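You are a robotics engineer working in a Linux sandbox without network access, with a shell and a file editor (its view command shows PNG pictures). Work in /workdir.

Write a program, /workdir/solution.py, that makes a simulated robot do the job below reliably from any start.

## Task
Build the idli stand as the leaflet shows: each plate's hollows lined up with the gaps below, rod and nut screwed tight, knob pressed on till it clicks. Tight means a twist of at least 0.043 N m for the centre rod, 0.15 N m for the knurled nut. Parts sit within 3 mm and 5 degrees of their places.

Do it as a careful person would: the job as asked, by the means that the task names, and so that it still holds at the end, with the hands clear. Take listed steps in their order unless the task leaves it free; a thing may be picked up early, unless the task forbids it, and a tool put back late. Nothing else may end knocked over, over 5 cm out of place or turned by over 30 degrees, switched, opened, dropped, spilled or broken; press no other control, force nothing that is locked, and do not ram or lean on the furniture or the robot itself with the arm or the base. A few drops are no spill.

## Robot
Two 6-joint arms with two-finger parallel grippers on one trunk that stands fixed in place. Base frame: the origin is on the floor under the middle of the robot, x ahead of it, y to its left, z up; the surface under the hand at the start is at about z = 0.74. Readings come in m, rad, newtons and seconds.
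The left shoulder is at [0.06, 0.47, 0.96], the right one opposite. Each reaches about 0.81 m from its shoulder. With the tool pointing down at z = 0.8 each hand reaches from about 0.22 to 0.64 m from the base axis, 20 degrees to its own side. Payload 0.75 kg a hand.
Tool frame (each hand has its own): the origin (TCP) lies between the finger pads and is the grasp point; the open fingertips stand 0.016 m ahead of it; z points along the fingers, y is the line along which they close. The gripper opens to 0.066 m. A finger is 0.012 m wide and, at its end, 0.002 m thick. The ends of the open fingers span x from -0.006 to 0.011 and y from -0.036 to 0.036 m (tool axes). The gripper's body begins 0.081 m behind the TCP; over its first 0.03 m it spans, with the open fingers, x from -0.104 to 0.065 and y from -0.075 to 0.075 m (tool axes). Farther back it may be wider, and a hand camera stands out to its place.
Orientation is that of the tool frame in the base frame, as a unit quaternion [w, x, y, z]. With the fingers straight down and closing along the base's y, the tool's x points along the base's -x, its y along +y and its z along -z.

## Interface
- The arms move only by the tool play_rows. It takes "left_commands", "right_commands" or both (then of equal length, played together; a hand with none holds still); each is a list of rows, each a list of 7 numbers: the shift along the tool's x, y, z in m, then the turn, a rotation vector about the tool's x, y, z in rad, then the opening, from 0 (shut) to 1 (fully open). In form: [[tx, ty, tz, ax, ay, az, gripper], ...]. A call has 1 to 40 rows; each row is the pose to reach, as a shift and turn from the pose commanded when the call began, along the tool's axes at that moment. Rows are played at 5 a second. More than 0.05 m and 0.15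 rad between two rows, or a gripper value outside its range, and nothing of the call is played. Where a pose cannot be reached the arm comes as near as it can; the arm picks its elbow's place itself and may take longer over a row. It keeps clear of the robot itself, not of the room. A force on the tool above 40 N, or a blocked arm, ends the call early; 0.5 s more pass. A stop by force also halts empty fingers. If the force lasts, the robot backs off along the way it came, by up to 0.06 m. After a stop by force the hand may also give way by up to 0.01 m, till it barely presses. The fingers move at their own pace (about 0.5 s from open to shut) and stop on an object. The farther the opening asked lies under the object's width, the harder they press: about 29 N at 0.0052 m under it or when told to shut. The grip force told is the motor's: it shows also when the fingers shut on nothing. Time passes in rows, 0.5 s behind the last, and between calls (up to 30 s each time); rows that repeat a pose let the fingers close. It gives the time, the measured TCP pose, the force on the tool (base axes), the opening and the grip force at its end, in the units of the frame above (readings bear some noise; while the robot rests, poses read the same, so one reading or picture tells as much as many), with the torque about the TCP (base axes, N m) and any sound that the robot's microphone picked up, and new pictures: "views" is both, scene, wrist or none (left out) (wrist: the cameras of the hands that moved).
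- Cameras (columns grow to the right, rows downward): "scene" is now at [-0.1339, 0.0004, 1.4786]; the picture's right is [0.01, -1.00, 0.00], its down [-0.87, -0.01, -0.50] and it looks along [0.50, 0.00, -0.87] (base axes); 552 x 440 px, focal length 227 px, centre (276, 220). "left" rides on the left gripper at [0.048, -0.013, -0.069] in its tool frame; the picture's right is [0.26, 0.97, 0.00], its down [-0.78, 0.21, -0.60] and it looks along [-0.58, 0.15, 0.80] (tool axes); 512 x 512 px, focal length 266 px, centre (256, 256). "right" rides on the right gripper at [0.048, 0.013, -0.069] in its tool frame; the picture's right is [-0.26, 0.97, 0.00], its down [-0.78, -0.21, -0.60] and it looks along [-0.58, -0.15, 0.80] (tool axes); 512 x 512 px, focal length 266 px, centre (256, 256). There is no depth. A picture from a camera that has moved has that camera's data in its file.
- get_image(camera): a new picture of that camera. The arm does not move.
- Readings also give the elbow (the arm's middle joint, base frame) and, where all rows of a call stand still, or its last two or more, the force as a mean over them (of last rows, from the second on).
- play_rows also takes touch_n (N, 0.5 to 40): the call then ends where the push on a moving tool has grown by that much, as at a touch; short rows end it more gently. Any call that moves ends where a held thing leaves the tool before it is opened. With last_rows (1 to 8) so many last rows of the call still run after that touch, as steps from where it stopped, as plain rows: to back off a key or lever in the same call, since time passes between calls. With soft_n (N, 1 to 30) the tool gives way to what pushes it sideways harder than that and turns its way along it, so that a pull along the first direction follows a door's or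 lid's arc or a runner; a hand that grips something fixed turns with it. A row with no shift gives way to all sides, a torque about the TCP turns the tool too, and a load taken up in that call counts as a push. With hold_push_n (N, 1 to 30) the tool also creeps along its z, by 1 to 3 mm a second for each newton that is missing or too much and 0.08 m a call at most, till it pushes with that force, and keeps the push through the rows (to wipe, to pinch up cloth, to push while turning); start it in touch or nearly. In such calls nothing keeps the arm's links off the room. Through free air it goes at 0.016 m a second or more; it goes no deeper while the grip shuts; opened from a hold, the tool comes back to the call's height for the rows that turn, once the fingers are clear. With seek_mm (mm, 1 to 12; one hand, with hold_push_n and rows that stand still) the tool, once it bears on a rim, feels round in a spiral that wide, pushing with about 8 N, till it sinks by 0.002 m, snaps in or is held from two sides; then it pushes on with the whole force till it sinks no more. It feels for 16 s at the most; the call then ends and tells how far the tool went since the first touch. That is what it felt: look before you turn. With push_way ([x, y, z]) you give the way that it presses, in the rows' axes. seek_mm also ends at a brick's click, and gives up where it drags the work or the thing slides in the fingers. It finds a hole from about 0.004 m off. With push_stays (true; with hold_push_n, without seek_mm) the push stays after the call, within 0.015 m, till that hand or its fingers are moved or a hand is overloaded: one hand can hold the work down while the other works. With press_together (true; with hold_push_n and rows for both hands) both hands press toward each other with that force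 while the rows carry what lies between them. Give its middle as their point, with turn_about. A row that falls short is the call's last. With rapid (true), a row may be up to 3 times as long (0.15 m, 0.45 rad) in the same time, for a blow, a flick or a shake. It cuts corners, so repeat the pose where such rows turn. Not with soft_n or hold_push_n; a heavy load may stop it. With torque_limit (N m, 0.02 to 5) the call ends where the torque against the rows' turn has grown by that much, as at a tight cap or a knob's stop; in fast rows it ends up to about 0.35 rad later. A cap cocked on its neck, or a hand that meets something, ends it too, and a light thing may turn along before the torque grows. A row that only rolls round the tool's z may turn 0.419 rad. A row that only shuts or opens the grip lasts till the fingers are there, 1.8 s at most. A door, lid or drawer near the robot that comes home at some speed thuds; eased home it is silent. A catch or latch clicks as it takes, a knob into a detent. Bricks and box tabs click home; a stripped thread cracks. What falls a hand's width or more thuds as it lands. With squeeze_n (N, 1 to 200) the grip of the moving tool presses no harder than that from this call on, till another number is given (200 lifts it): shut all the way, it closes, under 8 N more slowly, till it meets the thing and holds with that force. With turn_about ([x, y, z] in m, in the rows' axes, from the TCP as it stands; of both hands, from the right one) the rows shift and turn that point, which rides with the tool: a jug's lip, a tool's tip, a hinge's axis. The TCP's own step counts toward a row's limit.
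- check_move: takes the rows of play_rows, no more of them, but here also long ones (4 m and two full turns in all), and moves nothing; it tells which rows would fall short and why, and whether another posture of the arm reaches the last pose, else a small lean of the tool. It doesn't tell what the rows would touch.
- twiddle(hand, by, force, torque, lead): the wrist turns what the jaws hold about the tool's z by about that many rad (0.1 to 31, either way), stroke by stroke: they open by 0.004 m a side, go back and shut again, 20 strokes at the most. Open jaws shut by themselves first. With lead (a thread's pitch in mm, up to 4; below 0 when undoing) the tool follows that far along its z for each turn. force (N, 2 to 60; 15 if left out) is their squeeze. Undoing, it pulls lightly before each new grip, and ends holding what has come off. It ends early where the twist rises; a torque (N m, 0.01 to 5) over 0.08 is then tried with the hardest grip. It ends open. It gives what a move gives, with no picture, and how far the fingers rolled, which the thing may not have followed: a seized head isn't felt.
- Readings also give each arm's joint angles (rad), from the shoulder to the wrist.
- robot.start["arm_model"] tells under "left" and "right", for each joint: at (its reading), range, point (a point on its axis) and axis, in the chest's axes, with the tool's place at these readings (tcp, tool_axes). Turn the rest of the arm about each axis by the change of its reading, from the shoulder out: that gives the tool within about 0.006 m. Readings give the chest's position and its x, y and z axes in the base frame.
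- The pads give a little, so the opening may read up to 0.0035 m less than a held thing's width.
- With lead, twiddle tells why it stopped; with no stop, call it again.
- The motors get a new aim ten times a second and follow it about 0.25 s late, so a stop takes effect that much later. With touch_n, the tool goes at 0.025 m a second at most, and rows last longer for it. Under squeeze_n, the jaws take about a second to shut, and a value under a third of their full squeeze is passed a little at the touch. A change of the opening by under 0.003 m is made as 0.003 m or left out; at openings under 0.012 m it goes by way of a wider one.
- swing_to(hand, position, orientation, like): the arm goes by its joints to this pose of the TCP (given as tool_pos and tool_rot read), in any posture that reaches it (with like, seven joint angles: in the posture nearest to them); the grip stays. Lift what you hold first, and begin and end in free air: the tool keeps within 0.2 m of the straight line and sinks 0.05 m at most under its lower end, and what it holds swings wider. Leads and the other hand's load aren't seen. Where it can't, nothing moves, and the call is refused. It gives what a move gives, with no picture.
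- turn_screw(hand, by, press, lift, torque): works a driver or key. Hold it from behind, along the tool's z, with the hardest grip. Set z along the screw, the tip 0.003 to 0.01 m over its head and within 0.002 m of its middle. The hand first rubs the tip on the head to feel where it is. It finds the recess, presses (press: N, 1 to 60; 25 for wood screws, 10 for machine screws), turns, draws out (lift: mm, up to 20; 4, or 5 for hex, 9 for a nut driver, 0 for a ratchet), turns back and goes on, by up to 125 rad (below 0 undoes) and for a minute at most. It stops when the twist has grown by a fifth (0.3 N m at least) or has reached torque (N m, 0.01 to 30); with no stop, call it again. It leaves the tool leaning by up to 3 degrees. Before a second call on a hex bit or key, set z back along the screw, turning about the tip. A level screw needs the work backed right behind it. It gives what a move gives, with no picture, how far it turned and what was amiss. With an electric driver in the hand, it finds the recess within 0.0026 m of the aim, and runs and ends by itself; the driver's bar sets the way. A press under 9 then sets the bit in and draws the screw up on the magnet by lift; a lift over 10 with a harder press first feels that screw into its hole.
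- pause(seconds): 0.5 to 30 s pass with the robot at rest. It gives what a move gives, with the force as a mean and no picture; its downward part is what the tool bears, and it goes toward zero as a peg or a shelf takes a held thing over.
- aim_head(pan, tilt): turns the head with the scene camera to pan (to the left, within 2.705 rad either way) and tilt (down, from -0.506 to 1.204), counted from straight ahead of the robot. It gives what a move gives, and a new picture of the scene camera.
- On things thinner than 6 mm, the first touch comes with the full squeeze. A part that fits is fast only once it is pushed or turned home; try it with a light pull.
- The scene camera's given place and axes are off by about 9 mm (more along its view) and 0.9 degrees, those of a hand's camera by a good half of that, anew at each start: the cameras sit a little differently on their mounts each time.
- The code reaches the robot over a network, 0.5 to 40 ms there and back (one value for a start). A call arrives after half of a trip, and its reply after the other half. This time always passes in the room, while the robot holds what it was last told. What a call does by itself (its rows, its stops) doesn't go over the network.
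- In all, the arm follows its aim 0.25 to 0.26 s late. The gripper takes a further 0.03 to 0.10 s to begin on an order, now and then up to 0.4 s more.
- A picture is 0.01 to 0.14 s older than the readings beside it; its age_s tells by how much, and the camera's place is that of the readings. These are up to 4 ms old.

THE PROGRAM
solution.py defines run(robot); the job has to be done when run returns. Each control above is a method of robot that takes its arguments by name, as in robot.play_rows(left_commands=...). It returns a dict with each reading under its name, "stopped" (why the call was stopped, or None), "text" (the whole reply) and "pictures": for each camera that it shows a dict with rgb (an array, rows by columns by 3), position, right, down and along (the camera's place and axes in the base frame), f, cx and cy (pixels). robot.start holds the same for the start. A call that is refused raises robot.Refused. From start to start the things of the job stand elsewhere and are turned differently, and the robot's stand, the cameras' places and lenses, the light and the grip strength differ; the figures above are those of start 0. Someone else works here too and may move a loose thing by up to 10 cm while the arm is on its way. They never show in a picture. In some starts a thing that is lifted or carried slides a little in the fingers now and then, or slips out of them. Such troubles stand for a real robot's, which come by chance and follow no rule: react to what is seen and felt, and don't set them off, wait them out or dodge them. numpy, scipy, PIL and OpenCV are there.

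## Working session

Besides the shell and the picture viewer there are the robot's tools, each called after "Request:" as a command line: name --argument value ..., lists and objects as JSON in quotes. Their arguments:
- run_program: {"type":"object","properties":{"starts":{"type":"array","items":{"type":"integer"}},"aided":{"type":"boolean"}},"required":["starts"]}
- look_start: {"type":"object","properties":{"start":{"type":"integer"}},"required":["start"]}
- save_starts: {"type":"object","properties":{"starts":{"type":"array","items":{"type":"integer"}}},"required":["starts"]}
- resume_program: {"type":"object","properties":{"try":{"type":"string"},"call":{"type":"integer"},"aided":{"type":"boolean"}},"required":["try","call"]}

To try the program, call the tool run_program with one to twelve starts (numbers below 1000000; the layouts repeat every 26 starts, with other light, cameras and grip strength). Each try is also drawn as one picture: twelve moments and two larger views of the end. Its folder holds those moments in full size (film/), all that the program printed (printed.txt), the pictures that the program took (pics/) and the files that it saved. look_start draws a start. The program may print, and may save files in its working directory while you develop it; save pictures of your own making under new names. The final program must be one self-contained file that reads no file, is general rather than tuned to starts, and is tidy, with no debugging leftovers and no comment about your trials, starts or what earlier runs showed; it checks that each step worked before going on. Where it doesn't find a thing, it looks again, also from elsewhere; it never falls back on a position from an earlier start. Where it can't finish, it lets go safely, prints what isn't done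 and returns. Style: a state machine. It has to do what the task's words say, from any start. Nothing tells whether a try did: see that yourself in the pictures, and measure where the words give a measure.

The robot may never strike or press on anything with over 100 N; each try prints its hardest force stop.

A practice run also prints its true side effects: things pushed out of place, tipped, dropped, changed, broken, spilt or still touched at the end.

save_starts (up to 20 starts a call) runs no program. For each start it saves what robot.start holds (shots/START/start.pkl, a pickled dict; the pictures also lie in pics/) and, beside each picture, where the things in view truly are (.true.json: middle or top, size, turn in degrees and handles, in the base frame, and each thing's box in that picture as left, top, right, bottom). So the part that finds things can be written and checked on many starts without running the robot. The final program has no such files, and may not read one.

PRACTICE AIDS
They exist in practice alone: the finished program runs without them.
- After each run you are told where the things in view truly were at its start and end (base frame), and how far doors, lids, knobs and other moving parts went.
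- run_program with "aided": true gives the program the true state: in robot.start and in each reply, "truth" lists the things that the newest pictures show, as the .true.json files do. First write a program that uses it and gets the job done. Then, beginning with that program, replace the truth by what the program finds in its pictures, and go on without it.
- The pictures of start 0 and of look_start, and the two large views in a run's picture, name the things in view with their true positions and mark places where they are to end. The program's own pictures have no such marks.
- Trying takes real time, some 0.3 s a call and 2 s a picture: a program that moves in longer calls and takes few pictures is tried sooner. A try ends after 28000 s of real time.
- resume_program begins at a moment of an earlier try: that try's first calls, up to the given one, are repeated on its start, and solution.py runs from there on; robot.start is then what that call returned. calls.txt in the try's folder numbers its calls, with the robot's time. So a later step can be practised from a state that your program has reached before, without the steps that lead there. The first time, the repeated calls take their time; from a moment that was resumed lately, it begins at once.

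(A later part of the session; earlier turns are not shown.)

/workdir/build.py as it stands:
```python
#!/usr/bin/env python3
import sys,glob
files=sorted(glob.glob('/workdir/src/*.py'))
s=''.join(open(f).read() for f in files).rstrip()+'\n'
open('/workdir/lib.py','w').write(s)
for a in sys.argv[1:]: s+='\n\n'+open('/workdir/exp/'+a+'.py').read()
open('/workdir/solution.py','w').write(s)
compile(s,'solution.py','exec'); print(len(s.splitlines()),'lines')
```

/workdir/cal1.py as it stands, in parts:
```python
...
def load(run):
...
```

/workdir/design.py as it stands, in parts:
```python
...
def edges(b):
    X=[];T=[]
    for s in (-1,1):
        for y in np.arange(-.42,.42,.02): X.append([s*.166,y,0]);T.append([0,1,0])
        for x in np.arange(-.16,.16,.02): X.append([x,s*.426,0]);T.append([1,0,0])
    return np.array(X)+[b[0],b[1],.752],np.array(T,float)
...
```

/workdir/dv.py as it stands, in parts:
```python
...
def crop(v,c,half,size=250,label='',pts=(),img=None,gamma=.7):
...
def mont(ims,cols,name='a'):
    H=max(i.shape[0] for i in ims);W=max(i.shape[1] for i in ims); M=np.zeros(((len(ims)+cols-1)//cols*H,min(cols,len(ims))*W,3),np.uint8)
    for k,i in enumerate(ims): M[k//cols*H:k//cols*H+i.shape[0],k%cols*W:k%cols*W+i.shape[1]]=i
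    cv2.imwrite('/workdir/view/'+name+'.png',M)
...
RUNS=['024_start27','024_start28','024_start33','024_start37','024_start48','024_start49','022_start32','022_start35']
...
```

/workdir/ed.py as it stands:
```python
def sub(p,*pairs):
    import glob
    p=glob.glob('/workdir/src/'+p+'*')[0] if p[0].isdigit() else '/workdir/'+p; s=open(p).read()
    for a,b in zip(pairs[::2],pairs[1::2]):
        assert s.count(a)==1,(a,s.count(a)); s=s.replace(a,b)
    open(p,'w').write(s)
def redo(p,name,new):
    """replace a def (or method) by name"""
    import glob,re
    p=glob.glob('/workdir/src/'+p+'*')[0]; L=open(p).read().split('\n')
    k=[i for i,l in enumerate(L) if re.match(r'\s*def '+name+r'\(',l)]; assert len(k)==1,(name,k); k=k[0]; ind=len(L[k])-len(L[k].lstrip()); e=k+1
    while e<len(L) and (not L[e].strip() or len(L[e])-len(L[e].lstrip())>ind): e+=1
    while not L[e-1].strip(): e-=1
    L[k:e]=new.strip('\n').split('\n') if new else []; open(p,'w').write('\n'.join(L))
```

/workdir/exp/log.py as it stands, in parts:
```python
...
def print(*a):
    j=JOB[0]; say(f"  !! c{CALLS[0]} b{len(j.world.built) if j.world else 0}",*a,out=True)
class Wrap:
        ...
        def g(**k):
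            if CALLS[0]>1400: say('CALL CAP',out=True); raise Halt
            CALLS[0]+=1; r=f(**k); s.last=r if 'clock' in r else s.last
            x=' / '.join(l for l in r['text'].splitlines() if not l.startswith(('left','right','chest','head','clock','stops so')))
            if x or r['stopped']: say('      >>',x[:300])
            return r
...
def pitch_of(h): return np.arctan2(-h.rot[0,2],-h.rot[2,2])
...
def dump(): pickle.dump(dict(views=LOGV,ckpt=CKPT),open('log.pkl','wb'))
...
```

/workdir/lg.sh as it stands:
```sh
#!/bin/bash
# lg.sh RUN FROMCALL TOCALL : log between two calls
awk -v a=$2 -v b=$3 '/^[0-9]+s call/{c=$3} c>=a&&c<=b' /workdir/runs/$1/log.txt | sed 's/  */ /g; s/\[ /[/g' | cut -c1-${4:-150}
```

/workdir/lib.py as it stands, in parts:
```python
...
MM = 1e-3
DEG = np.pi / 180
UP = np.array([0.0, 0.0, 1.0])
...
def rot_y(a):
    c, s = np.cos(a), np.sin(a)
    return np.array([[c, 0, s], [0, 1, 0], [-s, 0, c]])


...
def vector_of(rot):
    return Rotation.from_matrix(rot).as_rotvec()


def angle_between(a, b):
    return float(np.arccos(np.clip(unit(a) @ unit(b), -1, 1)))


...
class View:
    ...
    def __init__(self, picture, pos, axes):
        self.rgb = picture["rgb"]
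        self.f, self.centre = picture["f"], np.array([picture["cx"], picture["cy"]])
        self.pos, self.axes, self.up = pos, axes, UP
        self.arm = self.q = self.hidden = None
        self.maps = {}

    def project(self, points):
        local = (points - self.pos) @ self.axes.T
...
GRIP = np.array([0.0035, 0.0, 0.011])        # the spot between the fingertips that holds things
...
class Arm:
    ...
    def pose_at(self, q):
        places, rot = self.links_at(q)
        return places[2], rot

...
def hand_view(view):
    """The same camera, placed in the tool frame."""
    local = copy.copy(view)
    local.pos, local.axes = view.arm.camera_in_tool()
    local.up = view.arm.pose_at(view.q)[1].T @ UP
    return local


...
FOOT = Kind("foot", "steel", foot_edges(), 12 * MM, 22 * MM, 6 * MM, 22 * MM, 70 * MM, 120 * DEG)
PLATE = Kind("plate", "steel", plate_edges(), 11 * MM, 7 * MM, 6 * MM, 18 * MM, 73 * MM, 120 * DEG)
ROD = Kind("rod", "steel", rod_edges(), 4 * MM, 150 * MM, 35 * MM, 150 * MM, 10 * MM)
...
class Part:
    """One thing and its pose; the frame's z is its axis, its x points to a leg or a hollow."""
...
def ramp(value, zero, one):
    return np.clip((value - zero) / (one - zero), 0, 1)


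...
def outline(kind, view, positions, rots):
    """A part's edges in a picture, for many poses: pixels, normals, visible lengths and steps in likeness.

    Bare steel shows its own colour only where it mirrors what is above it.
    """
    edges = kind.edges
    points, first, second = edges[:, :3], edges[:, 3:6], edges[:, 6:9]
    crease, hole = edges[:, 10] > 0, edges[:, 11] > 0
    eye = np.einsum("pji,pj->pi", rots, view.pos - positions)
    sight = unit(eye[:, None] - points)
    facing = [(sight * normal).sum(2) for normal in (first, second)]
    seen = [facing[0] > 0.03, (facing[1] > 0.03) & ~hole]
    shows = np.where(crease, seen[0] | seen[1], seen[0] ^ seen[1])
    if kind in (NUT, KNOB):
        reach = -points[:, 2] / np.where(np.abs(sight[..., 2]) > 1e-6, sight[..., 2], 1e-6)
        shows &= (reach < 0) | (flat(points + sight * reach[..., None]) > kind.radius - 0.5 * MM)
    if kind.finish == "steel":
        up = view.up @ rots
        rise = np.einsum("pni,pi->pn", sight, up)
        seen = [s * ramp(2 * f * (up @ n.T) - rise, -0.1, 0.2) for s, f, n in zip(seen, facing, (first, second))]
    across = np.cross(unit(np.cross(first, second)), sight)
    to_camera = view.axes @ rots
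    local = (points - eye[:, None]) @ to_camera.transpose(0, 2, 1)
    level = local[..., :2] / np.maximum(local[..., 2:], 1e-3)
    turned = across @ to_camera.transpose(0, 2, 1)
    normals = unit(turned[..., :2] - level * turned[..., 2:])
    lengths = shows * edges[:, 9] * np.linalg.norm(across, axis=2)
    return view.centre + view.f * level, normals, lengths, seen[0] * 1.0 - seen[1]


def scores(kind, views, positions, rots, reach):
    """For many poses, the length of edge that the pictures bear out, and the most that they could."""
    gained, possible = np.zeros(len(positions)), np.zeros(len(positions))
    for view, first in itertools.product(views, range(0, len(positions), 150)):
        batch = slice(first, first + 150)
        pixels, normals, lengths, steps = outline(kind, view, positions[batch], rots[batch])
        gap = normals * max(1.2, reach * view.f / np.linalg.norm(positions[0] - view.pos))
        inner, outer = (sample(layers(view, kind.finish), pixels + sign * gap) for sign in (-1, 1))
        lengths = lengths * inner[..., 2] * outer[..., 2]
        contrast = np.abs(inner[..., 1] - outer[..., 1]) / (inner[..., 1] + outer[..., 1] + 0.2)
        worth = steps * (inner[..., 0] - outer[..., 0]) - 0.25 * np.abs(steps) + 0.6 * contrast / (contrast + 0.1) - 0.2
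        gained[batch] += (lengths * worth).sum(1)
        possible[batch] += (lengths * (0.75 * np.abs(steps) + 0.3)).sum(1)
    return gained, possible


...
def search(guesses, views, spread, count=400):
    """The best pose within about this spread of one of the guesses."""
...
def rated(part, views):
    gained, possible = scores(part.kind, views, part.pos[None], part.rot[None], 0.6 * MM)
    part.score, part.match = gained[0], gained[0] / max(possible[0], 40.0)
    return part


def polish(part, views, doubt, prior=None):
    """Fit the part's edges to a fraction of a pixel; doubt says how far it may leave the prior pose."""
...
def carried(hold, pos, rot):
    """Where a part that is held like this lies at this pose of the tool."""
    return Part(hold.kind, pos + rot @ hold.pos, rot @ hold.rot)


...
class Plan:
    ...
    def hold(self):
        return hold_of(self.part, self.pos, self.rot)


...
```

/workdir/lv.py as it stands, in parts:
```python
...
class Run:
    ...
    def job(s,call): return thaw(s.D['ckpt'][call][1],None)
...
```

```bash
cd /workdir && cat > evh.py <<'E'
from lv import *
import collections
np.set_printoptions(precision=1)
H=pickle.load(open('holds.pkl','rb')); RUNS={}
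def view_of(o):
    if o['run'] not in RUNS: RUNS.clear(); RUNS[o['run']]=Run(o['run'])
    return RUNS[o['run']][o['n']]
def errs(o,v,h):
    p=carried(h,*v.tool); k=h.kind
    mid=p.pos+p.axis*(k.above-k.below)/2
    e=np.r_[(mid-o['true'])[:2]/MM-(o['off'] if o['off'] is not None else 0),(p.pos+p.axis*k.above)[2]/MM-o['z'][1]/MM if k in(ROD,) else (mid[2]-np.mean(o['z']))/MM+{PLATE:-5.5,FOOT:0}.get(k,0)]
    t=angle_between(p.axis,UP)/DEG
    return e,min(t,180-t)-min(o['tilt'],180-o['tilt'])
def evaluate(f,kinds=None,states=('thread','plant_rod'),lim=2.2):
    S=collections.defaultdict(list); t0=time.time()
    for k,o in enumerate(H):
        if o['state'] not in states or kinds and o['kind'] not in kinds: continue
        v=view_of(o); h=v.job.hold; g=f(h,v); (e0,t0_),(e,t)=errs(o,v,h),errs(o,v,g)
        S[o['kind']].append([np.hypot(*e0[:2]),np.hypot(*e[:2]),abs(e0[2]),abs(e[2]),abs(t0_),abs(t),g.match])
        if max(np.hypot(*e[:2]),np.hypot(*e0[:2]))>lim or max(abs(e[2]),abs(e0[2]))>3 or max(abs(t),abs(t0_))>4.5:
            print(k,o['run'],o['n'],o['kind'],'p%.1f'%pitch_of(h),'prior',e0,'%.0f'%t0_,'| est',e,'%.0f'%t,'by',(g.pos-h.pos)/MM,'m%.2f'%g.match,getattr(g,'note',''))
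    for k,s in S.items(): print(k,len(s),'rms xy/z/tilt prior,est',np.sqrt((np.array(s)[:,:6]**2).mean(0)).round(2).tolist(),'m %.2f'%np.median(np.array(s)[:,6]))
    print('%.0fs'%(time.time()-t0))
if __name__=='__main__': evaluate(seen_hold)
E
OMP_NUM_THREADS=1 python3 evh.py
```

```text
26 035_start2 43 sleeve p0.9 prior [ 0.6 -0.5  0.3] 0 | est [ 1.5  0.4 -0.4] 18 by [ 1.2  0.1 -0.6] m0.36 
36 035_start2 134 sleeve p1.2 prior [-1.6 -2.3  0.6] -2 | est [-1.6 -2.3  0.4] -1 by [0.2 0.  0.1] m0.55 
37 035_start2 139 washer p0.7 prior [-0.3 -0.5 -2.6] -14 | est [-0.3 -0.5 -2.6] -14 by [0. 0. 0.] m0.00 
42 035_start4 32 rod p0.0 prior [-0.8 -4.  22.1] -3 | est [-0.8 -4.  22.1] -3 by [0. 0. 0.] m0.00 
54 035_start7 64 sleeve p0.9 prior [ 2.8  2.4 -1.2] -0 | est [ 2.6  2.8 -0.4] -2 by [-0.8 -0.1 -0.4] m0.25 
78 038_start0 128 knob p0.4 prior [-0.   0.6 -2.1] -13 | est [-0.7 -0.6 -0.2] -0 by [-0.7 -0.2 -1.6] m0.37 
108 038_start11 83 sleeve p-0.9 prior [-0.2 -0.4 -1.4] -5 | est [-0.1 -0.2 -1.3] -3 by [0.2 0.1 0. ] m0.23 
110 038_start11 110 nut p1.0 prior [-0.7 -0.5 -0.7] 1 | est [-1.3 -0.5  1.1] 5 by [-1.6  0.5 -0.8] m0.22 
129 038_start12 85 plate p0.5 prior [1.1 0.6 7.1] -1 | est [0.6 0.8 0.9] -1 by [2.5 0.1 5.7] m0.48 
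132 038_start12 99 sleeve p-0.7 prior [0.  1.5 0.7] -5 | est [0.1 1.4 0.8] -5 by [0.2 0.  0.1] m0.64 
133 038_start12 103 plate p0.4 prior [-1.2 -0.8  6.7] -2 | est [0.  0.3 0.1] 0 by [ 0.9 -0.1  6.7] m0.63 
134 038_start12 109 sleeve p1.2 prior [-2.1 -1.4 -1.2] -1 | est [-1.2 -0.4  1.1] 11 by [-1.5  0.2 -2.2] m0.56 
136 038_start12 114 sleeve p1.1 prior [-0.1  0.2  0.5] -11 | est [-0.1  0.2  0.4] -11 by [ 0.1 -0.  -0. ] m0.36 
139 038_start12 125 washer p-0.0 prior [ 0.   0.  -2.1] -9 | est [ 0.   0.  -2.1] -9 by [0. 0. 0.] m0.00 
196 038_start4 56 plate p0.9 prior [-1.5 -1.9  0.4] -0 | est [-1.  -1.3  0.6] -1 by [ 0.3 -0.2 -0.7] m0.20 
201 038_start4 76 sleeve p0.5 prior [0.5 0.7 1.2] -2 | est [ 2.5  0.5 -1. ] 5 by [-0.5  0.2  3. ] m0.42 
203 038_start4 86 sleeve p0.6 prior [-0.1  2.1  0.8] 0 | est [-0.4  1.5  1. ] 12 by [ 0.4 -0.1 -0.5] m0.38 
213 038_start6 44 sleeve p0.9 prior [0.5 0.3 0.2] 0 | est [-0.1  0.1 -1.3] 16 by [ 1.5 -0.4  0.6] m0.43 
229 045_start1 29 rod p0.3 prior [-0.2  0.4 21.4] 0 | est [-1.6  2.2 21.3] 2 by [ 0.3  0.  -0. ] m0.24 
230 045_start1 30 rod p0.3 prior [ 2.5 -2.1 12.7] -0 | est [ 3.1 -2.9 12.7] -1 by [-0.1 -0.   0. ] m0.25 
231 045_start1 31 rod p0.3 prior [ 2.8 -3.5 12.5] -1 | est [ 3.1 -3.7 12.5] -2 by [-0.  0. -0.] m0.23 
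232 045_start1 32 rod p0.3 prior [ 2.9 -4.  13.4] -2 | est [ 2.9 -4.1 13.4] -2 by [ 0. -0.  0.] m0.22 
233 045_start1 33 rod p0.3 prior [ 3.3 -3.1 12.6] -2 | est [ 3.4 -3.1 12.6] -2 by [ 0.  0. -0.] m0.24 
234 045_start1 34 rod p0.3 prior [ 3.  -3.1 13.4] -2 | est [ 0.  -0.4  8. ] 2 by [ 1.7 -0.1  5.1] m0.33 
235 045_start1 35 rod p0.3 prior [ 3.5 -3.3 12.8] -2 | est [ 3.6 -3.3 12.8] -2 by [ 0.  0. -0.] m0.24 
236 045_start1 36 rod p0.3 prior [ 3.7 -3.9 13.1] -2 | est [ 0.4 -0.6 12.4] 2 by [0.9 0.  0.5] m0.35 
246 045_start16 65 plate p0.6 prior [ 0.5 -0.9  3.6] 0 | est [ 0.4 -0.7  0.5] 0 by [1.7 0.1 2.6] m0.44 
251 045_start16 84 sleeve p0.7 prior [-0.2 -0.6  0.6] -4 | est [-0.5 -1.7  1. ] 11 by [ 0.6  0.1 -1. ] m0.32 
253 045_start16 92 nut p0.5 prior [-2.7 -6.4 -0.6] -3 | est [-2.4 -5.2  3.1] -3 by [-2.9  0.3 -2.7] m0.34 
257 045_start16 125 knob p-1.2 prior [-0.1  1.4 -1.3] -5 | est [-0.   1.1 -1.4] -5 by [-0.1 -0.1 -0.2] m0.27 
262 045_start19 59 plate p0.9 prior [ 2.3  0.9 -0. ] 1 | est [2.5 1.1 0.1] 0 by [ 0.1  0.1 -0.3] m0.29 
275 045_start20 31 rod p0.4 prior [-4.2 -1.3 16.7] -3 | est [-5.6 -1.7  5.7] -1 by [ 4.1  0.7 10.2] m0.27 
286 045_start20 102 washer p0.0 prior [-0.3 -0.7 -1.3] -14 | est [-0.3 -0.7 -1.3] -14 by [0. 0. 0.] m0.00 
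310 045_start7 76 plate p0.9 prior [-0.3  0.9  6.6] -1 | est [-0.3  0.9  6.6] -1 by [0. 0. 0.] m0.00 
319 045_start8 35 plate p0.9 prior [ 1.2  2.6 -0. ] -0 | est [ 1.4  2.2 -0.1] -0 by [-0.2 -0.1  0.4] m0.21 
323 045_start8 54 plate p0.9 prior [-0.9 -0.2  3.5] -1 | est [-1.  -0.1  0.5] -0 by [ 2.4 -0.   1.7] m0.38 
326 045_start8 68 sleeve p1.2 prior [-0.   0.2 -0.6] 0 | est [ 0.3 -0.1  1.8] 11 by [-2.3 -0.2 -0.5] m0.58 
331 045_start8 88 washer p0.0 prior [-0.1  1.4 -1.3] -11 | est [-0.1  1.4 -1.3] -11 by [0. 0. 0.] m0.00 
339 045_start9 47 sleeve p0.9 prior [ 1.6 -0.6 -0.6] 0 | est [ 1.2 -0.3 -1.9] 15 by [1.1 0.4 0.7] m0.56 
rod 28 rms xy/z/tilt prior,est [2.68, 2.63, 9.28, 8.51, 1.14, 1.18] m 0.34
plate 83 rms xy/z/tilt prior,est [1.05, 1.01, 1.49, 0.86, 0.48, 0.41] m 0.29
sleeve 88 rms xy/z/tilt prior,est [1.09, 1.12, 0.62, 0.62, 1.65, 4.43] m 0.32
washer 12 rms xy/z/tilt prior,est [0.98, 0.97, 1.2, 1.12, 7.42, 7.42] m 0.35
nut 11 rms xy/z/tilt prior,est [2.25, 1.9, 0.68, 1.07, 0.88, 1.92] m 0.40
knob 10 rms xy/z/tilt prior,est [0.85, 0.73, 1.02, 0.69, 4.38, 1.5] m 0.36
129s
```

```bash
cd /workdir && ls *.py | tr '\n' ' '; cat > t1.py <<'E'
from evh import *
ims=[]
def ov(v,h,lab,half=.028,c=None):
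    hv=hand_view(v); px,n,L,st=outline(h.kind,hv,h.pos[None],h.rot[None]); px,L,st=px[0],L[0],st[0]
    rated(h,[hv])
    return crop(v,v.tool[0]+v.tool[1]@(GRIP if c is None else c),half,300,f'{lab} {h.match:.2f}',[px[(L>0)&(abs(st)>.5)],px[(L>0)&(abs(st)<=.5)]])
if __name__=='__main__':
  ks=[k for k,o in enumerate(H) if o['kind']=='rod' and o['state']=='plant_rod' and k not in range(230,237)]
  print(ks)
  for k in [42,229,275]+[k for k in ks if k not in (42,229,275)][::2][:9]:
    v=view_of(H[k]); ims.append(ov(v,v.job.hold,str(k),.06))
  mont(ims,4)
E
OMP_NUM_THREADS=1 python3 t1.py
```

```text
alltruth.py build.py cal1.py cal2.py cal3.py design.py det.py dims.py dv.py ed.py evh.py fing.py lib.py loc.py lv.py m.py mkcal.py mkhold.py mkres.py mont.py sim.py solution.py t.py t1.py thstat.py v.py [4, 24, 42, 46, 51, 52, 62, 80, 81, 98, 114, 189, 211, 229, 239, 261, 275, 288, 301, 318, 337]
```

View /workdir/view/a.png

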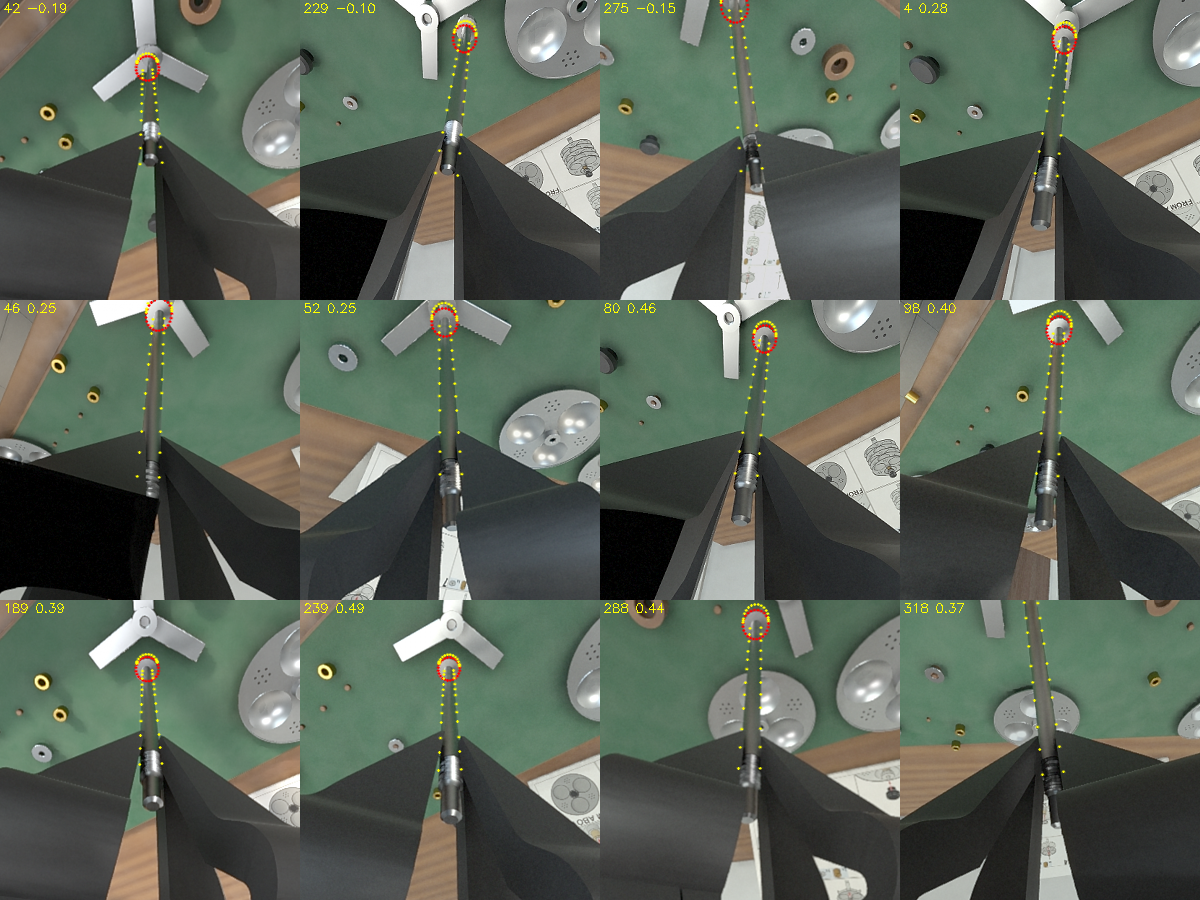

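```bash
cd /workdir && python3 - <<'E'
from ed import *
sub('37','''    shows = np.where(crease, seen[0] | seen[1], seen[0] ^ seen[1])
''','''    shows = np.where(crease, seen[0] | seen[1], seen[0] ^ seen[1])
    slim = np.where(hole, facing[0], np.where(seen[0] & seen[1], np.minimum(*facing), 1))
''','''    lengths = shows * edges[:, 9] *''','''    lengths = shows * ramp(slim, 0.1, 0.3) * edges[:, 9] *''',
'''- 0.25 * np.abs(steps) + 0.6''','''- view.toll * np.abs(steps) + 0.6''')
sub('15','''        self.maps = {}
''','''        self.maps = {}
        self.toll = 0.25                     # what an edge costs where the part doesn't stand out by its colour
''')
sub('30','''    local.up = view.arm.pose_at(view.q)[1].T @ UP
''','''    local.up, local.toll = view.arm.pose_at(view.q)[1].T @ UP, 0.0
''')
E
./build.py >/dev/null; cat > t2.py <<'E'
from evh import *
def new(hold,view):
    views, kind, grip = [hand_view(view)], hold.kind, GRIP - hold.pos
    turn = 0.1 * (kind.period > 0)
    doubt = np.array([0.5 * MM, 0.2 * MM, 0.5 * MM, 0.005, 0.03, turn])
    kept = polish(search([hold], views, doubt * [2, 1, 2, 1, 0.5, 1], 300), views, doubt, hold)
    across=np.cross([0,1,0],hold.axis)
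    if kind is ROD: sl=[(a,0) for a in range(-2,30)]; pv=np.linspace(-.1,.1,21)
    else: sl=[(a,b) for a in range(-3,10,1) for b in range(-8,9,2)]; pv=np.linspace(-.3,.3,7)
    slid = [Part(kind, GRIP - rot_y(angle) @ (grip + (hold.axis * a+across*b) * MM), rot_y(angle) @ hold.rot) for a,b in sl for angle in pv]
    found = search(slid, views, doubt * [2, 1, 2, 1, 0.4 if kind is ROD else 1.5, 1], 3000)
    found.pos[1]=0
    found = polish(found, views, doubt*[3,1,3,1,2,1])
    return kept,found
if __name__=='__main__':
    out=[]; part=int(sys.argv[1])
    for k,o in enumerate(H):
        if o['state'] not in ('thread','plant_rod') or k in range(230,237) or (k*2>=len(H))!=part: continue
        v=view_of(o); h=v.job.hold; rated(h,[hand_view(v)]); a,b=new(h,v)
        out.append((k,o['kind'],pitch_of(h),[(*errs(o,v,g),g.score,g.match,(g.pos-h.pos)/MM,vector_of(g.rot@h.rot.T)[1]/DEG) for g in (h,a,b)]))
    pickle.dump(out,open('eh%d.pkl'%part,'wb'))
E
cat > t3.py <<'E'
import pickle,numpy as np
np.set_printoptions(precision=1,suppress=True)
D=pickle.load(open('eh0.pkl','rb'))+pickle.load(open('eh1.pkl','rb'))
def bad(r): return max(np.hypot(*r[0][:2])/2.2,abs(r[0][2])/3,abs(r[1])/5)
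for kind in ('rod','plate','sleeve','washer','nut','knob'):
    S=[d for d in D if d[1]==kind]
    good=[d for d in S if bad(d[3][0])<1]
    print(kind,len(S),'gain on unmoved: max',np.sort([d[3][2][2]-d[3][1][2] for d in good])[-4:],'median score %.0f'%np.median([d[3][1][2] for d in good]),
      'rms xy',[round(float(np.sqrt(np.mean([d[3][i][0][:2]@d[3][i][0][:2] for d in good]))),2) for i in range(3)],'tilt',[round(float(np.sqrt(np.mean([d[3][i][1]**2 for d in good]))),1) for i in range(3)])
    for k,_,p,(h,a,b) in S:
        if bad(h)>1 or bad(a)>1 or (bad(b)>1 and b[2]-a[2]>3): print('  ',k,'p%.1f'%p,'prior',h[0],'%.0f'%h[1],'| kept',a[0],'%.0f s%.0f'%(a[1],a[2]),'| found',b[0],'%.0f s%.0f m%.2f'%(b[1],b[2],b[3]))
E
export OMP_NUM_THREADS=1; python3 t2.py 0 & python3 t2.py 1; wait; python3 t3.py
```

```text
rod 21 gain on unmoved: max [1.5 1.5 2.1 3.2] median score 48 rms xy [1.06, 1.12, 2.48] tilt [0.5, 0.4, 1.3]
   42 p0.0 prior [-0.8 -4.  22.1] -3 | kept [-2.5 -1.8 22. ] -0 s6 | found [-4.8 -0.5 -5.1] 1 s10 m0.12
   229 p0.3 prior [-0.2  0.4 21.4] 0 | kept [-2.2  2.8 21.3] 3 s45 | found [-0.4  1.1  5.7] 1 s50 m0.56
   275 p0.4 prior [-4.2 -1.3 16.7] -3 | kept [-6.7 -3.1 16.6] 0 s17 | found [-4.4 -1.4  3.6] -1 s33 m0.36
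   288 p0.3 prior [ 0.7 -1.1 -0.9] 0 | kept [ 1.  -1.1 -0.9] 0 s51 | found [ 1.6 -1.6 -0.4] 1 s54 m0.60
plate 83 gain on unmoved: max [1.8 3.7 3.8 6.3] median score 123 rms xy [0.94, 0.93, 0.93] tilt [0.4, 0.4, 0.4]
   129 p0.5 prior [1.1 0.6 7.1] -1 | kept [1.7 0.3 6.1] -0 s-5 | found [0.6 0.8 0.8] -1 s212 m0.66
   133 p0.4 prior [-1.2 -0.8  6.7] -2 | kept [-1.9 -1.5  5.2] 0 s-27 | found [0.1 0.4 0.1] 0 s281 m0.80
   196 p0.9 prior [-1.5 -1.9  0.4] -0 | kept [-0.9 -1.3  0.6] -1 s104 | found [-0.5 -1.1  0.6] -1 s108 m0.47
   246 p0.6 prior [ 0.5 -0.9  3.6] 0 | kept [ 0.4 -0.7  0.4] 0 s215 | found [ 0.4 -0.6  0.3] 0 s218 m0.65
   262 p0.9 prior [ 2.3  0.9 -0. ] 1 | kept [2.5 1.1 0.1] 0 s127 | found [2.6 1.2 0.1] 0 s128 m0.58
   310 p0.9 prior [-0.3  0.9  6.6] -1 | kept [-0.3  1.   6.4] 0 s-15 | found [-0.1  0.1 -0.1] -1 s92 m0.37
   319 p0.9 prior [ 1.2  2.6 -0. ] -0 | kept [ 1.5  2.1 -0.1] -0 s99 | found [ 1.6  1.8 -0.2] -0 s103 m0.46
   323 p0.9 prior [-0.9 -0.2  3.5] -1 | kept [-0.9 -0.2  0.5] -0 s144 | found [-0.7 -0.2  0.3] -0 s140 m0.54
sleeve 88 gain on unmoved: max [16.5 17.6 17.8 19.7] median score 24 rms xy [0.96, 0.94, 6.08] tilt [1.2, 1.1, 4.7]
   14 p0.8 prior [0.4 0.2 0.4] -0 | kept [0.5 0.2 0.4] -0 s25 | found [ 4.2  2.3 -1.2] 5 s31 m0.55
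   18 p0.8 prior [-0.1 -0.9 -0.8] -1 | kept [ 0.1 -0.7 -0.1] -1 s24 | found [ 5.4  2.3 -2. ] 2 s31 m0.64
   20 p0.8 prior [-0.5  0.2  1.2] -1 | kept [-0.7  0.1  0.3] -1 s27 | found [ 2.2  1.7 -0.9] 3 s37 m0.68
   28 p0.8 prior [-0.1 -0.1 -0.7] 0 | kept [-0.1  0.1  0.1] 0 s28 | found [-0.7  7.3 -2.3] 8 s35 m0.59
   30 p0.6 prior [-0.3  0.3  0.2] 0 | kept [-0.2  0.4  0.4] 0 s30 | found [ 0.7  3.5 -1.1] 7 s37 m0.64
   32 p0.7 prior [ 0.5 -0.4 -1.3] -1 | kept [ 0.6  0.2 -0.1] -2 s25 | found [ 1.9  4.5 -1.8] 4 s32 m0.62
   36 p1.2 prior [-1.6 -2.3  0.6] -2 | kept [-1.6 -2.3  0.3] -2 s28 | found [-3.9 -4.6  1.4] 13 s26 m0.65
   54 p0.9 prior [ 2.8  2.4 -1.2] -0 | kept [ 2.6  3.  -0.2] -0 s18 | found [4.6 3.1 0.1] 1 s22 m0.51
   66 p0.8 prior [-0.  -0.1 -0.4] 0 | kept [-0.2  0.   0.1] 0 s20 | found [-5.6  4.  -2.3] 4 s27 m0.53
   68 p0.8 prior [ 0.2 -0.9 -0.6] 0 | kept [-0.  -0.7 -0. ] 1 s20 | found [-5.6  3.3 -2.4] 3 s29 m0.56
   70 p0.8 prior [-1.  -0.3 -0.4] 0 | kept [-1.  -0.5  0.2] 1 s22 | found [-1.8 -7.3 -1.9] 5 s34 m0.61
   75 p0.7 prior [ 0.   0.6 -0.1] -1 | kept [ 0.1  0.5 -0.3] 1 s28 | found [ 1.9 -2.  -1.4] -1 s35 m0.67
   87 p0.9 prior [-0.   0.5 -0.8] 1 | kept [-0.   0.5 -1. ] 1 s17 | found [-0.2  9.5 -3.4] 0 s20 m0.50
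   100 p0.9 prior [ 0.7 -0.4  0.2] -1 | kept [ 0.7 -0.4  0.1] -0 s19 | found [-3.1  6.8 -1.3] 1 s29 m0.72
   102 p0.8 prior [ 0.9 -0.6  0.1] -0 | kept [ 0.9 -0.4  0.4] -0 s18 | found [-1.4  6.7 -2.2] -0 s32 m0.69
   104 p0.7 prior [ 0.6  0.1 -0.3] -1 | kept [0.6 0.5 0.3] -0 s30 | found [ 1.   5.8 -1.8] 6 s33 m0.65
   106 p0.8 prior [ 1.  -0.4 -0.5] -2 | kept [ 0.8 -0.4 -0.6] -1 s13 | found [-3.7 -1.  -2.1] 1 s31 m0.57
   122 p1.2 prior [-0.4  1.3  0. ] -0 | kept [-0.4  1.3 -0. ] -0 s17 | found [-7.1 -4.7  0.7] 4 s28 m0.70
   128 p0.6 prior [ 0.3 -0.1  0.3] 0 | kept [ 0.3 -0.1  0.3] 0 s11 | found [-10.5   3.4  -5.7] 8 s31 m0.50
   130 p0.6 prior [ 1.   0.3 -0.1] -0 | kept [0.8 0.4 0.2] 1 s19 | found [-4.   2.9 -2. ] 4 s36 m0.66
   134 p1.2 prior [-2.1 -1.4 -1.2] -1 | kept [-2.1 -1.3 -0.1] -1 s25 | found [-6.4 -6.7  0.7] 5 s28 m0.69
   136 p1.1 prior [-0.1  0.2  0.5] -11 | kept [-0.   0.2  0.4] -11 s20 | found [-2.2 -2.5  1. ] 1 s29 m0.72
   138 p1.1 prior [0.6 2.  0.4] -0 | kept [0.6 2.  0.4] -1 s21 | found [-4.8 -5.3  0.5] 6 s33 m0.82
   193 p0.9 prior [ 1.2  0.8 -0.1] 0 | kept [1.2 0.8 0.2] 0 s17 | found [ 6.8  5.8 -1.6] 2 s24 m0.60
   197 p0.7 prior [-0.5 -0.6 -0.8] 0 | kept [-0.6 -0.5 -0.8] 1 s28 | found [-1.   2.2 -2.1] 9 s36 m0.61
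   201 p0.5 prior [0.5 0.7 1.2] -2 | kept [0.4 0.7 0.6] -2 s29 | found [ 3.7  0.3 -1.7] 5 s36 m0.62
   203 p0.6 prior [-0.1  2.1  0.8] 0 | kept [-0.1  2.2  0.7] 0 s23 | found [ 3.3  6.4 -2. ] 5 s36 m0.67
   223 p0.8 prior [ 1.   0.1 -0.2] 0 | kept [1.1 0.1 0. ] 0 s22 | found [ 4.   1.4 -1.1] 2 s28 m0.68
   241 p0.9 prior [-0.7  0.8  0.1] -1 | kept [-0.7  0.8  0.2] -1 s22 | found [-2.9  6.3 -1.5] 0 s27 m0.67
   243 p0.6 prior [ 0.7  0.1 -0.3] -0 | kept [ 0.6 -0.  -0.2] 2 s12 | found [-3.5 -2.6 -1.7] 4 s26 m0.50
   245 p0.8 prior [0.  0.6 0.2] 0 | kept [0.  0.8 0.3] 1 s20 | found [-1.2  6.2 -2.3] 2 s36 m0.67
   247 p0.8 prior [-0.3 -1.3 -0.2] -3 | kept [-0.3 -1.2 -0.3] -2 s20 | found [-1.9  6.  -3.3] 2 s24 m0.41
   249 p0.8 prior [-0.5  0.9  0.2] -0 | kept [-0.5  1.   0.3] 1 s28 | found [-2.   7.7 -2.8] 2 s32 m0.54
   251 p0.7 prior [-0.2 -0.6  0.6] -4 | kept [-0.2 -0.5  0.7] -3 s18 | found [ 0.5  4.2 -2. ] 2 s28 m0.53
   263 p0.9 prior [-0.2 -0.2  0.6] 0 | kept [-0.2 -0.2  0.7] 0 s20 | found [ 5.9  4.5 -1.1] 1 s31 m0.78
   271 p0.8 prior [-0.1 -0.7 -0.2] -0 | kept [-0.1 -0.5 -0.3] 1 s29 | found [-0.   5.5 -2.6] 3 s37 m0.66
   277 p0.9 prior [ 0.8 -0.4 -0.1] 0 | kept [ 1.  -0.7  0.6] 1 s22 | found [ 3.3 -5.7 -0.9] 3 s31 m0.78
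   281 p0.8 prior [ 0.1 -0.7  0.4] 0 | kept [ 0.2 -0.9  0.5] 0 s26 | found [ 3.7 -8.2 -2.7] 7 s30 m0.51
   285 p0.8 prior [0.3 0.3 0.9] 0 | kept [0.4 0.2 0.9] 0 s19 | found [ 2.5 -4.  -1. ] 9 s33 m0.59
   290 p0.9 prior [ 0.3 -0.3  0.5] -1 | kept [ 0.4 -0.3  0.9] -1 s23 | found [ 6.2  3.3 -0.9] 17 s28 m0.69
   292 p0.9 prior [ 0.6 -0.1 -0.3] -1 | kept [0.7 0.  0.3] 0 s22 | found [ 1.8  8.5 -0.6] 2 s27 m0.67
   294 p0.9 prior [-0.1  0.3  0.5] 0 | kept [-0.1  0.3  0.7] 1 s23 | found [ 1.   8.1 -0.3] 2 s28 m0.69
   303 p0.9 prior [-0.9  0.4  0.3] 0 | kept [-0.7  0.3  0.5] 0 s14 | found [ 7.7 -4.6 -0.8] 6 s22 m0.56
   307 p0.5 prior [-1.5 -0.5 -0.5] -2 | kept [-1.2 -0.5 -0.3] -1 s23 | found [ 2.8 -0.6 -2.6] 4 s27 m0.49
   320 p0.9 prior [ 0.8  0.8 -0.6] 0 | kept [0.9 0.7 0. ] 0 s24 | found [ 4.8 -3.8 -1.4] 6 s27 m0.56
   326 p1.2 prior [-0.   0.2 -0.6] 0 | kept [-0.1  0.3  0.4] 0 s27 | found [ 5.4 -1.5  1.1] 4 s31 m0.77
   330 p0.8 prior [-0.3 -0.3  0.2] 1 | kept [-0.1 -0.4  0.5] 1 s26 | found [ 2.7 -2.7 -0.8] 1 s34 m0.71
   339 p0.9 prior [ 1.6 -0.6 -0.6] 0 | kept [ 1.6 -0.5 -0.4] 0 s21 | found [ 6.1  2.8 -1.5] 3 s28 m0.71
   341 p1.2 prior [-1.2 -1.4 -0. ] 0 | kept [-1.1 -1.3 -0.3] 1 s9 | found [5.2 3.4 0.8] 4 s24 m0.61
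   343 p0.8 prior [ 1.1 -0.2 -1. ] -1 | kept [ 1.4 -0.2  0.3] -1 s16 | found [ 8.3  0.7 -1.7] 5 s29 m0.54
   345 p0.8 prior [-0.3  0.1 -0.6] 0 | kept [-0.4  0.5  0.3] 2 s26 | found [-1.2  7.5 -1.8] 3 s38 m0.78
   347 p0.5 prior [-0.6 -0.4 -0.3] -3 | kept [-0.4 -0.   0.4] -2 s30 | found [ 1.3  2.4 -1.6] 2 s34 m0.63
   349 p0.8 prior [ 1.1 -0.6 -0.3] 0 | kept [ 1.1 -0.6 -0.1] 0 s24 | found [ 5.3  2.6 -1.6] 5 s33 m0.65
washer 12 gain on unmoved: max [2.  2.3 3.2 5.2] median score 46 rms xy [1.05, 1.04, 3.72] tilt [3.0, 3.1, 2.3]
   37 p0.7 prior [-0.3 -0.5 -2.6] -14 | kept [-0.1 -0.2 -1.9] -13 s12 | found [ 4.1  6.  -3.5] -11 s16 m0.26
   76 p0.8 prior [-0.4  0.3 -1.2] -4 | kept [-0.6  0.5 -0.2] -4 s28 | found [-3.3  2.5 -1. ] -3 s31 m0.51
   139 p-0.0 prior [ 0.   0.  -2.1] -9 | kept [ 0.7  0.7 -1.5] -10 s7 | found [ 4.8  6.4 -5.6] 10 s20 m0.29
   224 p0.3 prior [ 0.6  0.1 -0.5] -4 | kept [ 0.8  0.4 -0.2] -4 s53 | found [ 1.7  1.5 -1.3] -1 s58 m0.80
   286 p0.0 prior [-0.3 -0.7 -1.3] -14 | kept [-0.5 -0.8 -1.4] -14 s-7 | found [4.5 3.  2.7] -12 s12 m0.17
   331 p0.0 prior [-0.1  1.4 -1.3] -11 | kept [-0.3  1.2 -1.4] -11 s-16 | found [ 5.8  6.5 -1.4] -4 s17 m0.23
nut 11 gain on unmoved: max [2.6 2.7 2.8 4.2] median score 54 rms xy [0.8, 0.71, 3.57] tilt [0.4, 0.7, 6.8]
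   110 p1.0 prior [-0.7 -0.5 -0.7] 1 | kept [-0.7 -0.5 -1.1] 0 s-1 | found [-4.6  7.1  5.7] 21 s3 m0.04
   253 p0.5 prior [-2.7 -6.4 -0.6] -3 | kept [-3.1 -7.1 -1.7] -3 s-11 | found [ 1.1  1.3 -1. ] 0 s66 m0.75
knob 10 gain on unmoved: max [0.8 2.2 3.  7.9] median score 66 rms xy [0.77, 0.64, 1.32] tilt [0.3, 0.4, 2.1]
   78 p0.4 prior [-0.   0.6 -2.1] -13 | kept [-0.2  0.5 -2. ] -12 s37 | found [ 0.2  0.7 -1.3] -0 s67 m0.58
   257 p-1.2 prior [-0.1  1.4 -1.3] -5 | kept [ 0.   1.  -1.4] -5 s48 | found [ 1.  -0.6  0.6] -3 s51 m0.50
```

```bash
cd /workdir && cat > t4.py <<'E'
from t1 import *
ks=[k for k,o in enumerate(H) if o['kind']=='washer']
for k in ks:
    v=view_of(H[k]); ims.append(ov(v,v.job.hold,f"{k} tt{H[k]['tilt']} p{pitch_of(v.job.hold):.1f} g{v.gap/MM:.1f}",.02))
mont(ims,4)
E
OMP_NUM_THREADS=1 python3 t4.py
```

```text
(no output)
```

View /workdir/view/a.png

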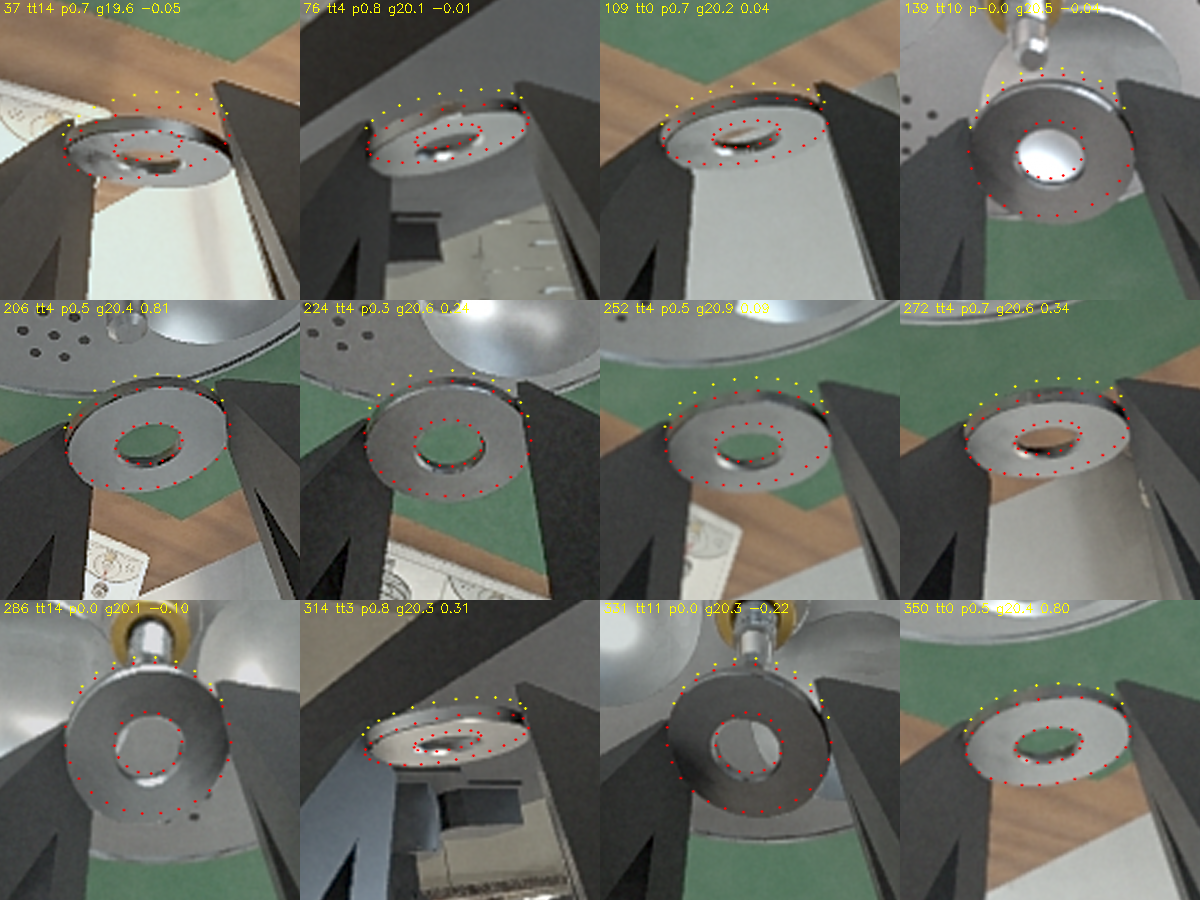

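```bash
cd /workdir && grep -h 'found sleeve\|plan.*sleeve' runs/045_start3/log.txt | sed 's/  */ /g' | head -24 | cut -c1-150; echo; ./lg.sh 045_start20 575 715 150 | grep -v 'pic\|lower\|settle'; cat > t4.py <<'E'
from lv import *
for run in ('045_start19','045_start20'):
    R=Run(run); last=None
    for e in R.E:
        for t in e['truth'] or []:
            if 'washer' in t['name'] and (t['centre'],t['tilt'])!=last: last=(t['centre'],t['tilt']); print(run,e['n'],e['call'],e['state'],last)
R=Run('045_start3'); print({tuple(t['centre'])+(t['tilt'],) for e in R.E[-16:] for t in e['truth'] if 'sleeve' in t['name']})
E
python3 t4.py
```

```text
 found sleeve [316.6 2.7 747.4] y0 m0.00
 found sleeve [ 344. -101. 759.4] y0 m0.00
 found sleeve [ 369.1 -338.7 759.4] y0 m0.00
 found sleeve [ 404.2 -426.2 759.4] y0 m0.00
 found sleeve [ 676.2 -114.6 747.4] y0 m0.00
 plan right sleeve [ 344. -101. 759.4] y0 m0.00 pitch 0.91 cost 5.1 
 plan right sleeve [ 369.1 -338.7 759.4] y0 m0.00 pitch 0.91 cost 6.0 
 plan right sleeve [ 404.2 -426.2 759.4] y0 m0.00 pitch 0.91 cost 6.2 
 plan left sleeve [316.6 2.7 747.4] y0 m0.00 pitch -0.26 cost 4.1 
 found sleeve [ 676.2 -114.6 747.4] y0 m0.00
 found sleeve [ 676.2 -112.6 747.4] y0 m0.00
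 found sleeve [ 676.2 -114.6 747.4] y0 m0.00
 found sleeve [ 676.2 -114.6 747.4] y0 m0.00
 found sleeve [ 676.2 -112.6 747.4] y0 m0.00
 found sleeve [ 676.2 -114.6 747.4] y0 m0.00
 found sleeve [ 676.2 -114.6 747.4] y0 m0.00

1020s call 575 CHOOSE built 10
 plan left plate [614.2 74.1 770. ] y0 m0.00 pitch 0.91 cost 4.9 
1020s call 575 PICK built 10
 stand plate [423.9 -148. 881.1] y116 m0.27 ERR [2.9 -1. ] dy0 tt0 z[0.863, 0.887] mis0.0
 saw plate [613.2 74.5 769.8] y40 m0.48 ERR [3.2 -1.5] dy0 tt0 z[0.752, 0.776]
 saw plate [612.9 74.6 769.9] y40 m0.31 ERR [2.9 -1.4] dy0 tt0 z[0.752, 0.776]
 grip 0 z786.6 F[11.6 -4.7 -2. ] Tz-0.13 gap21.1 fg32.8
1057s call 595 THREAD built 10
 hold [9.5 0.1 14. ] by [-0.7 0.1 -0.1] [-1.1 -0.1 -0.8] m0.06 ERR [2.3 0.6] dy1 tt1 z[0.965, 0.992]
 grip 37 z926.4 F[6.6 -10.1 -2.4] Tz0.04 gap36.3 fg0.2
1098s call 631 INSPECT built 11
 stand plate [424.7 -148.3 909.1] y62 m0.29 ERR [2.7 -1.3] dy-0 tt0 z[0.891, 0.915] mis-6.2
1101s call 634 CHOOSE built 11
 plan left plate [612.9 74.6 769.9] y40 m0.31 pitch 0.91 cost 1.9 
1101s call 634 ALIGN built 11
 stand plate [425. -147.7 909.3] y62 m0.34 ERR [3. -0.7] dy-0 tt0 z[0.891, 0.915] mis-6.2
1116s call 638 CHOOSE built 11
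 plan left plate [612.9 74.6 769.9] y40 m0.31 pitch 0.91 cost 1.9 
1116s call 638 ALIGN built 11
 >> stopped in row 3 (right hand): the held thing left the tool; the commanded pose is now the measured one
 !! c645 b11 ALIGN: the right arm was stopped: stopped in row 3 (right hand): the held thing left the tool; the commanded pose is now the measured one
1129s call 645 RECOVER built 11
 grip 16 z923.0 F[1.3 2.5 -0.6] Tz-0.06 gap15.8 fg0.2
1133s call 648 SURVEY built 11
 found sleeve [647.6 -317.8 759.4] y0 m0.00
 found washer [539.6 -235.2 763.1] y-0 m0.73
 found nut [435.8 -32.5 759.7] y0 m0.70
 found knob [668. -177.8 772.3] y-0 m0.34
1216s call 684 CHOOSE built 11
 plan left plate [612.9 74.6 769.9] y40 m0.31 pitch 0.91 cost 1.9 
1216s call 684 ALIGN built 11
 stand plate [425.5 -148.8 909.4] y94 m0.35 ERR [3.5 0.2] dy0 tt0 z[0.891, 0.915] mis-6.2
1232s call 688 CHOOSE built 11
 plan left plate [612.9 74.6 769.9] y40 m0.31 pitch 0.91 cost 1.9 
1232s call 688 ALIGN built 11
 grip 0 z922.7 F[1. 2. 5.3] Tz0.08 gap21.1 fg32.5
 grip 37 z922.8 F[-2.6 -4.8 -0.6] Tz0.21 gap37.0 fg0.1
1253s call 700 INSPECT built 11
 stand plate [424.7 -148.9 909.4] y89 m0.32 ERR [2.7 -0.9] dy0 tt0 z[0.891, 0.915] mis-1.2
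1259s call 703 CHOOSE built 11
 plan right sleeve [647.6 -317.8 759.4] y0 m0.00 pitch 0.78 cost 4.5 
1259s call 703 PICK built 11
 saw sleeve [648.6 -316.4 759.4] y0 m0.51 ERR [1.6 -0.4] tt0 z[0.752, 0.767]
 saw sleeve [648.8 -316.4 759.3] y0 m0.49 ERR [1.8 -0.4] tt0 z[0.752, 0.767]
 grip 0 z770.3 F[1.4 0. 2.6] Tz-0.05 gap14.9 fg32.9
045_start19 0 7 calibrate ([0.5, -0.129, 0.763], 0)
045_start19 106 803 thread ([0.38, 0.078, 0.981], 4)
045_start19 107 836 survey ([0.405, 0.073, 0.906], 180)
045_start20 0 7 calibrate ([0.537, -0.235, 0.763], 0)
045_start20 102 751 thread ([0.418, -0.148, 0.983], 14)
045_start20 104 780 survey ([0.414, -0.137, 0.915], 90)
{(0.676, -0.113, 0.748, 90)}
```

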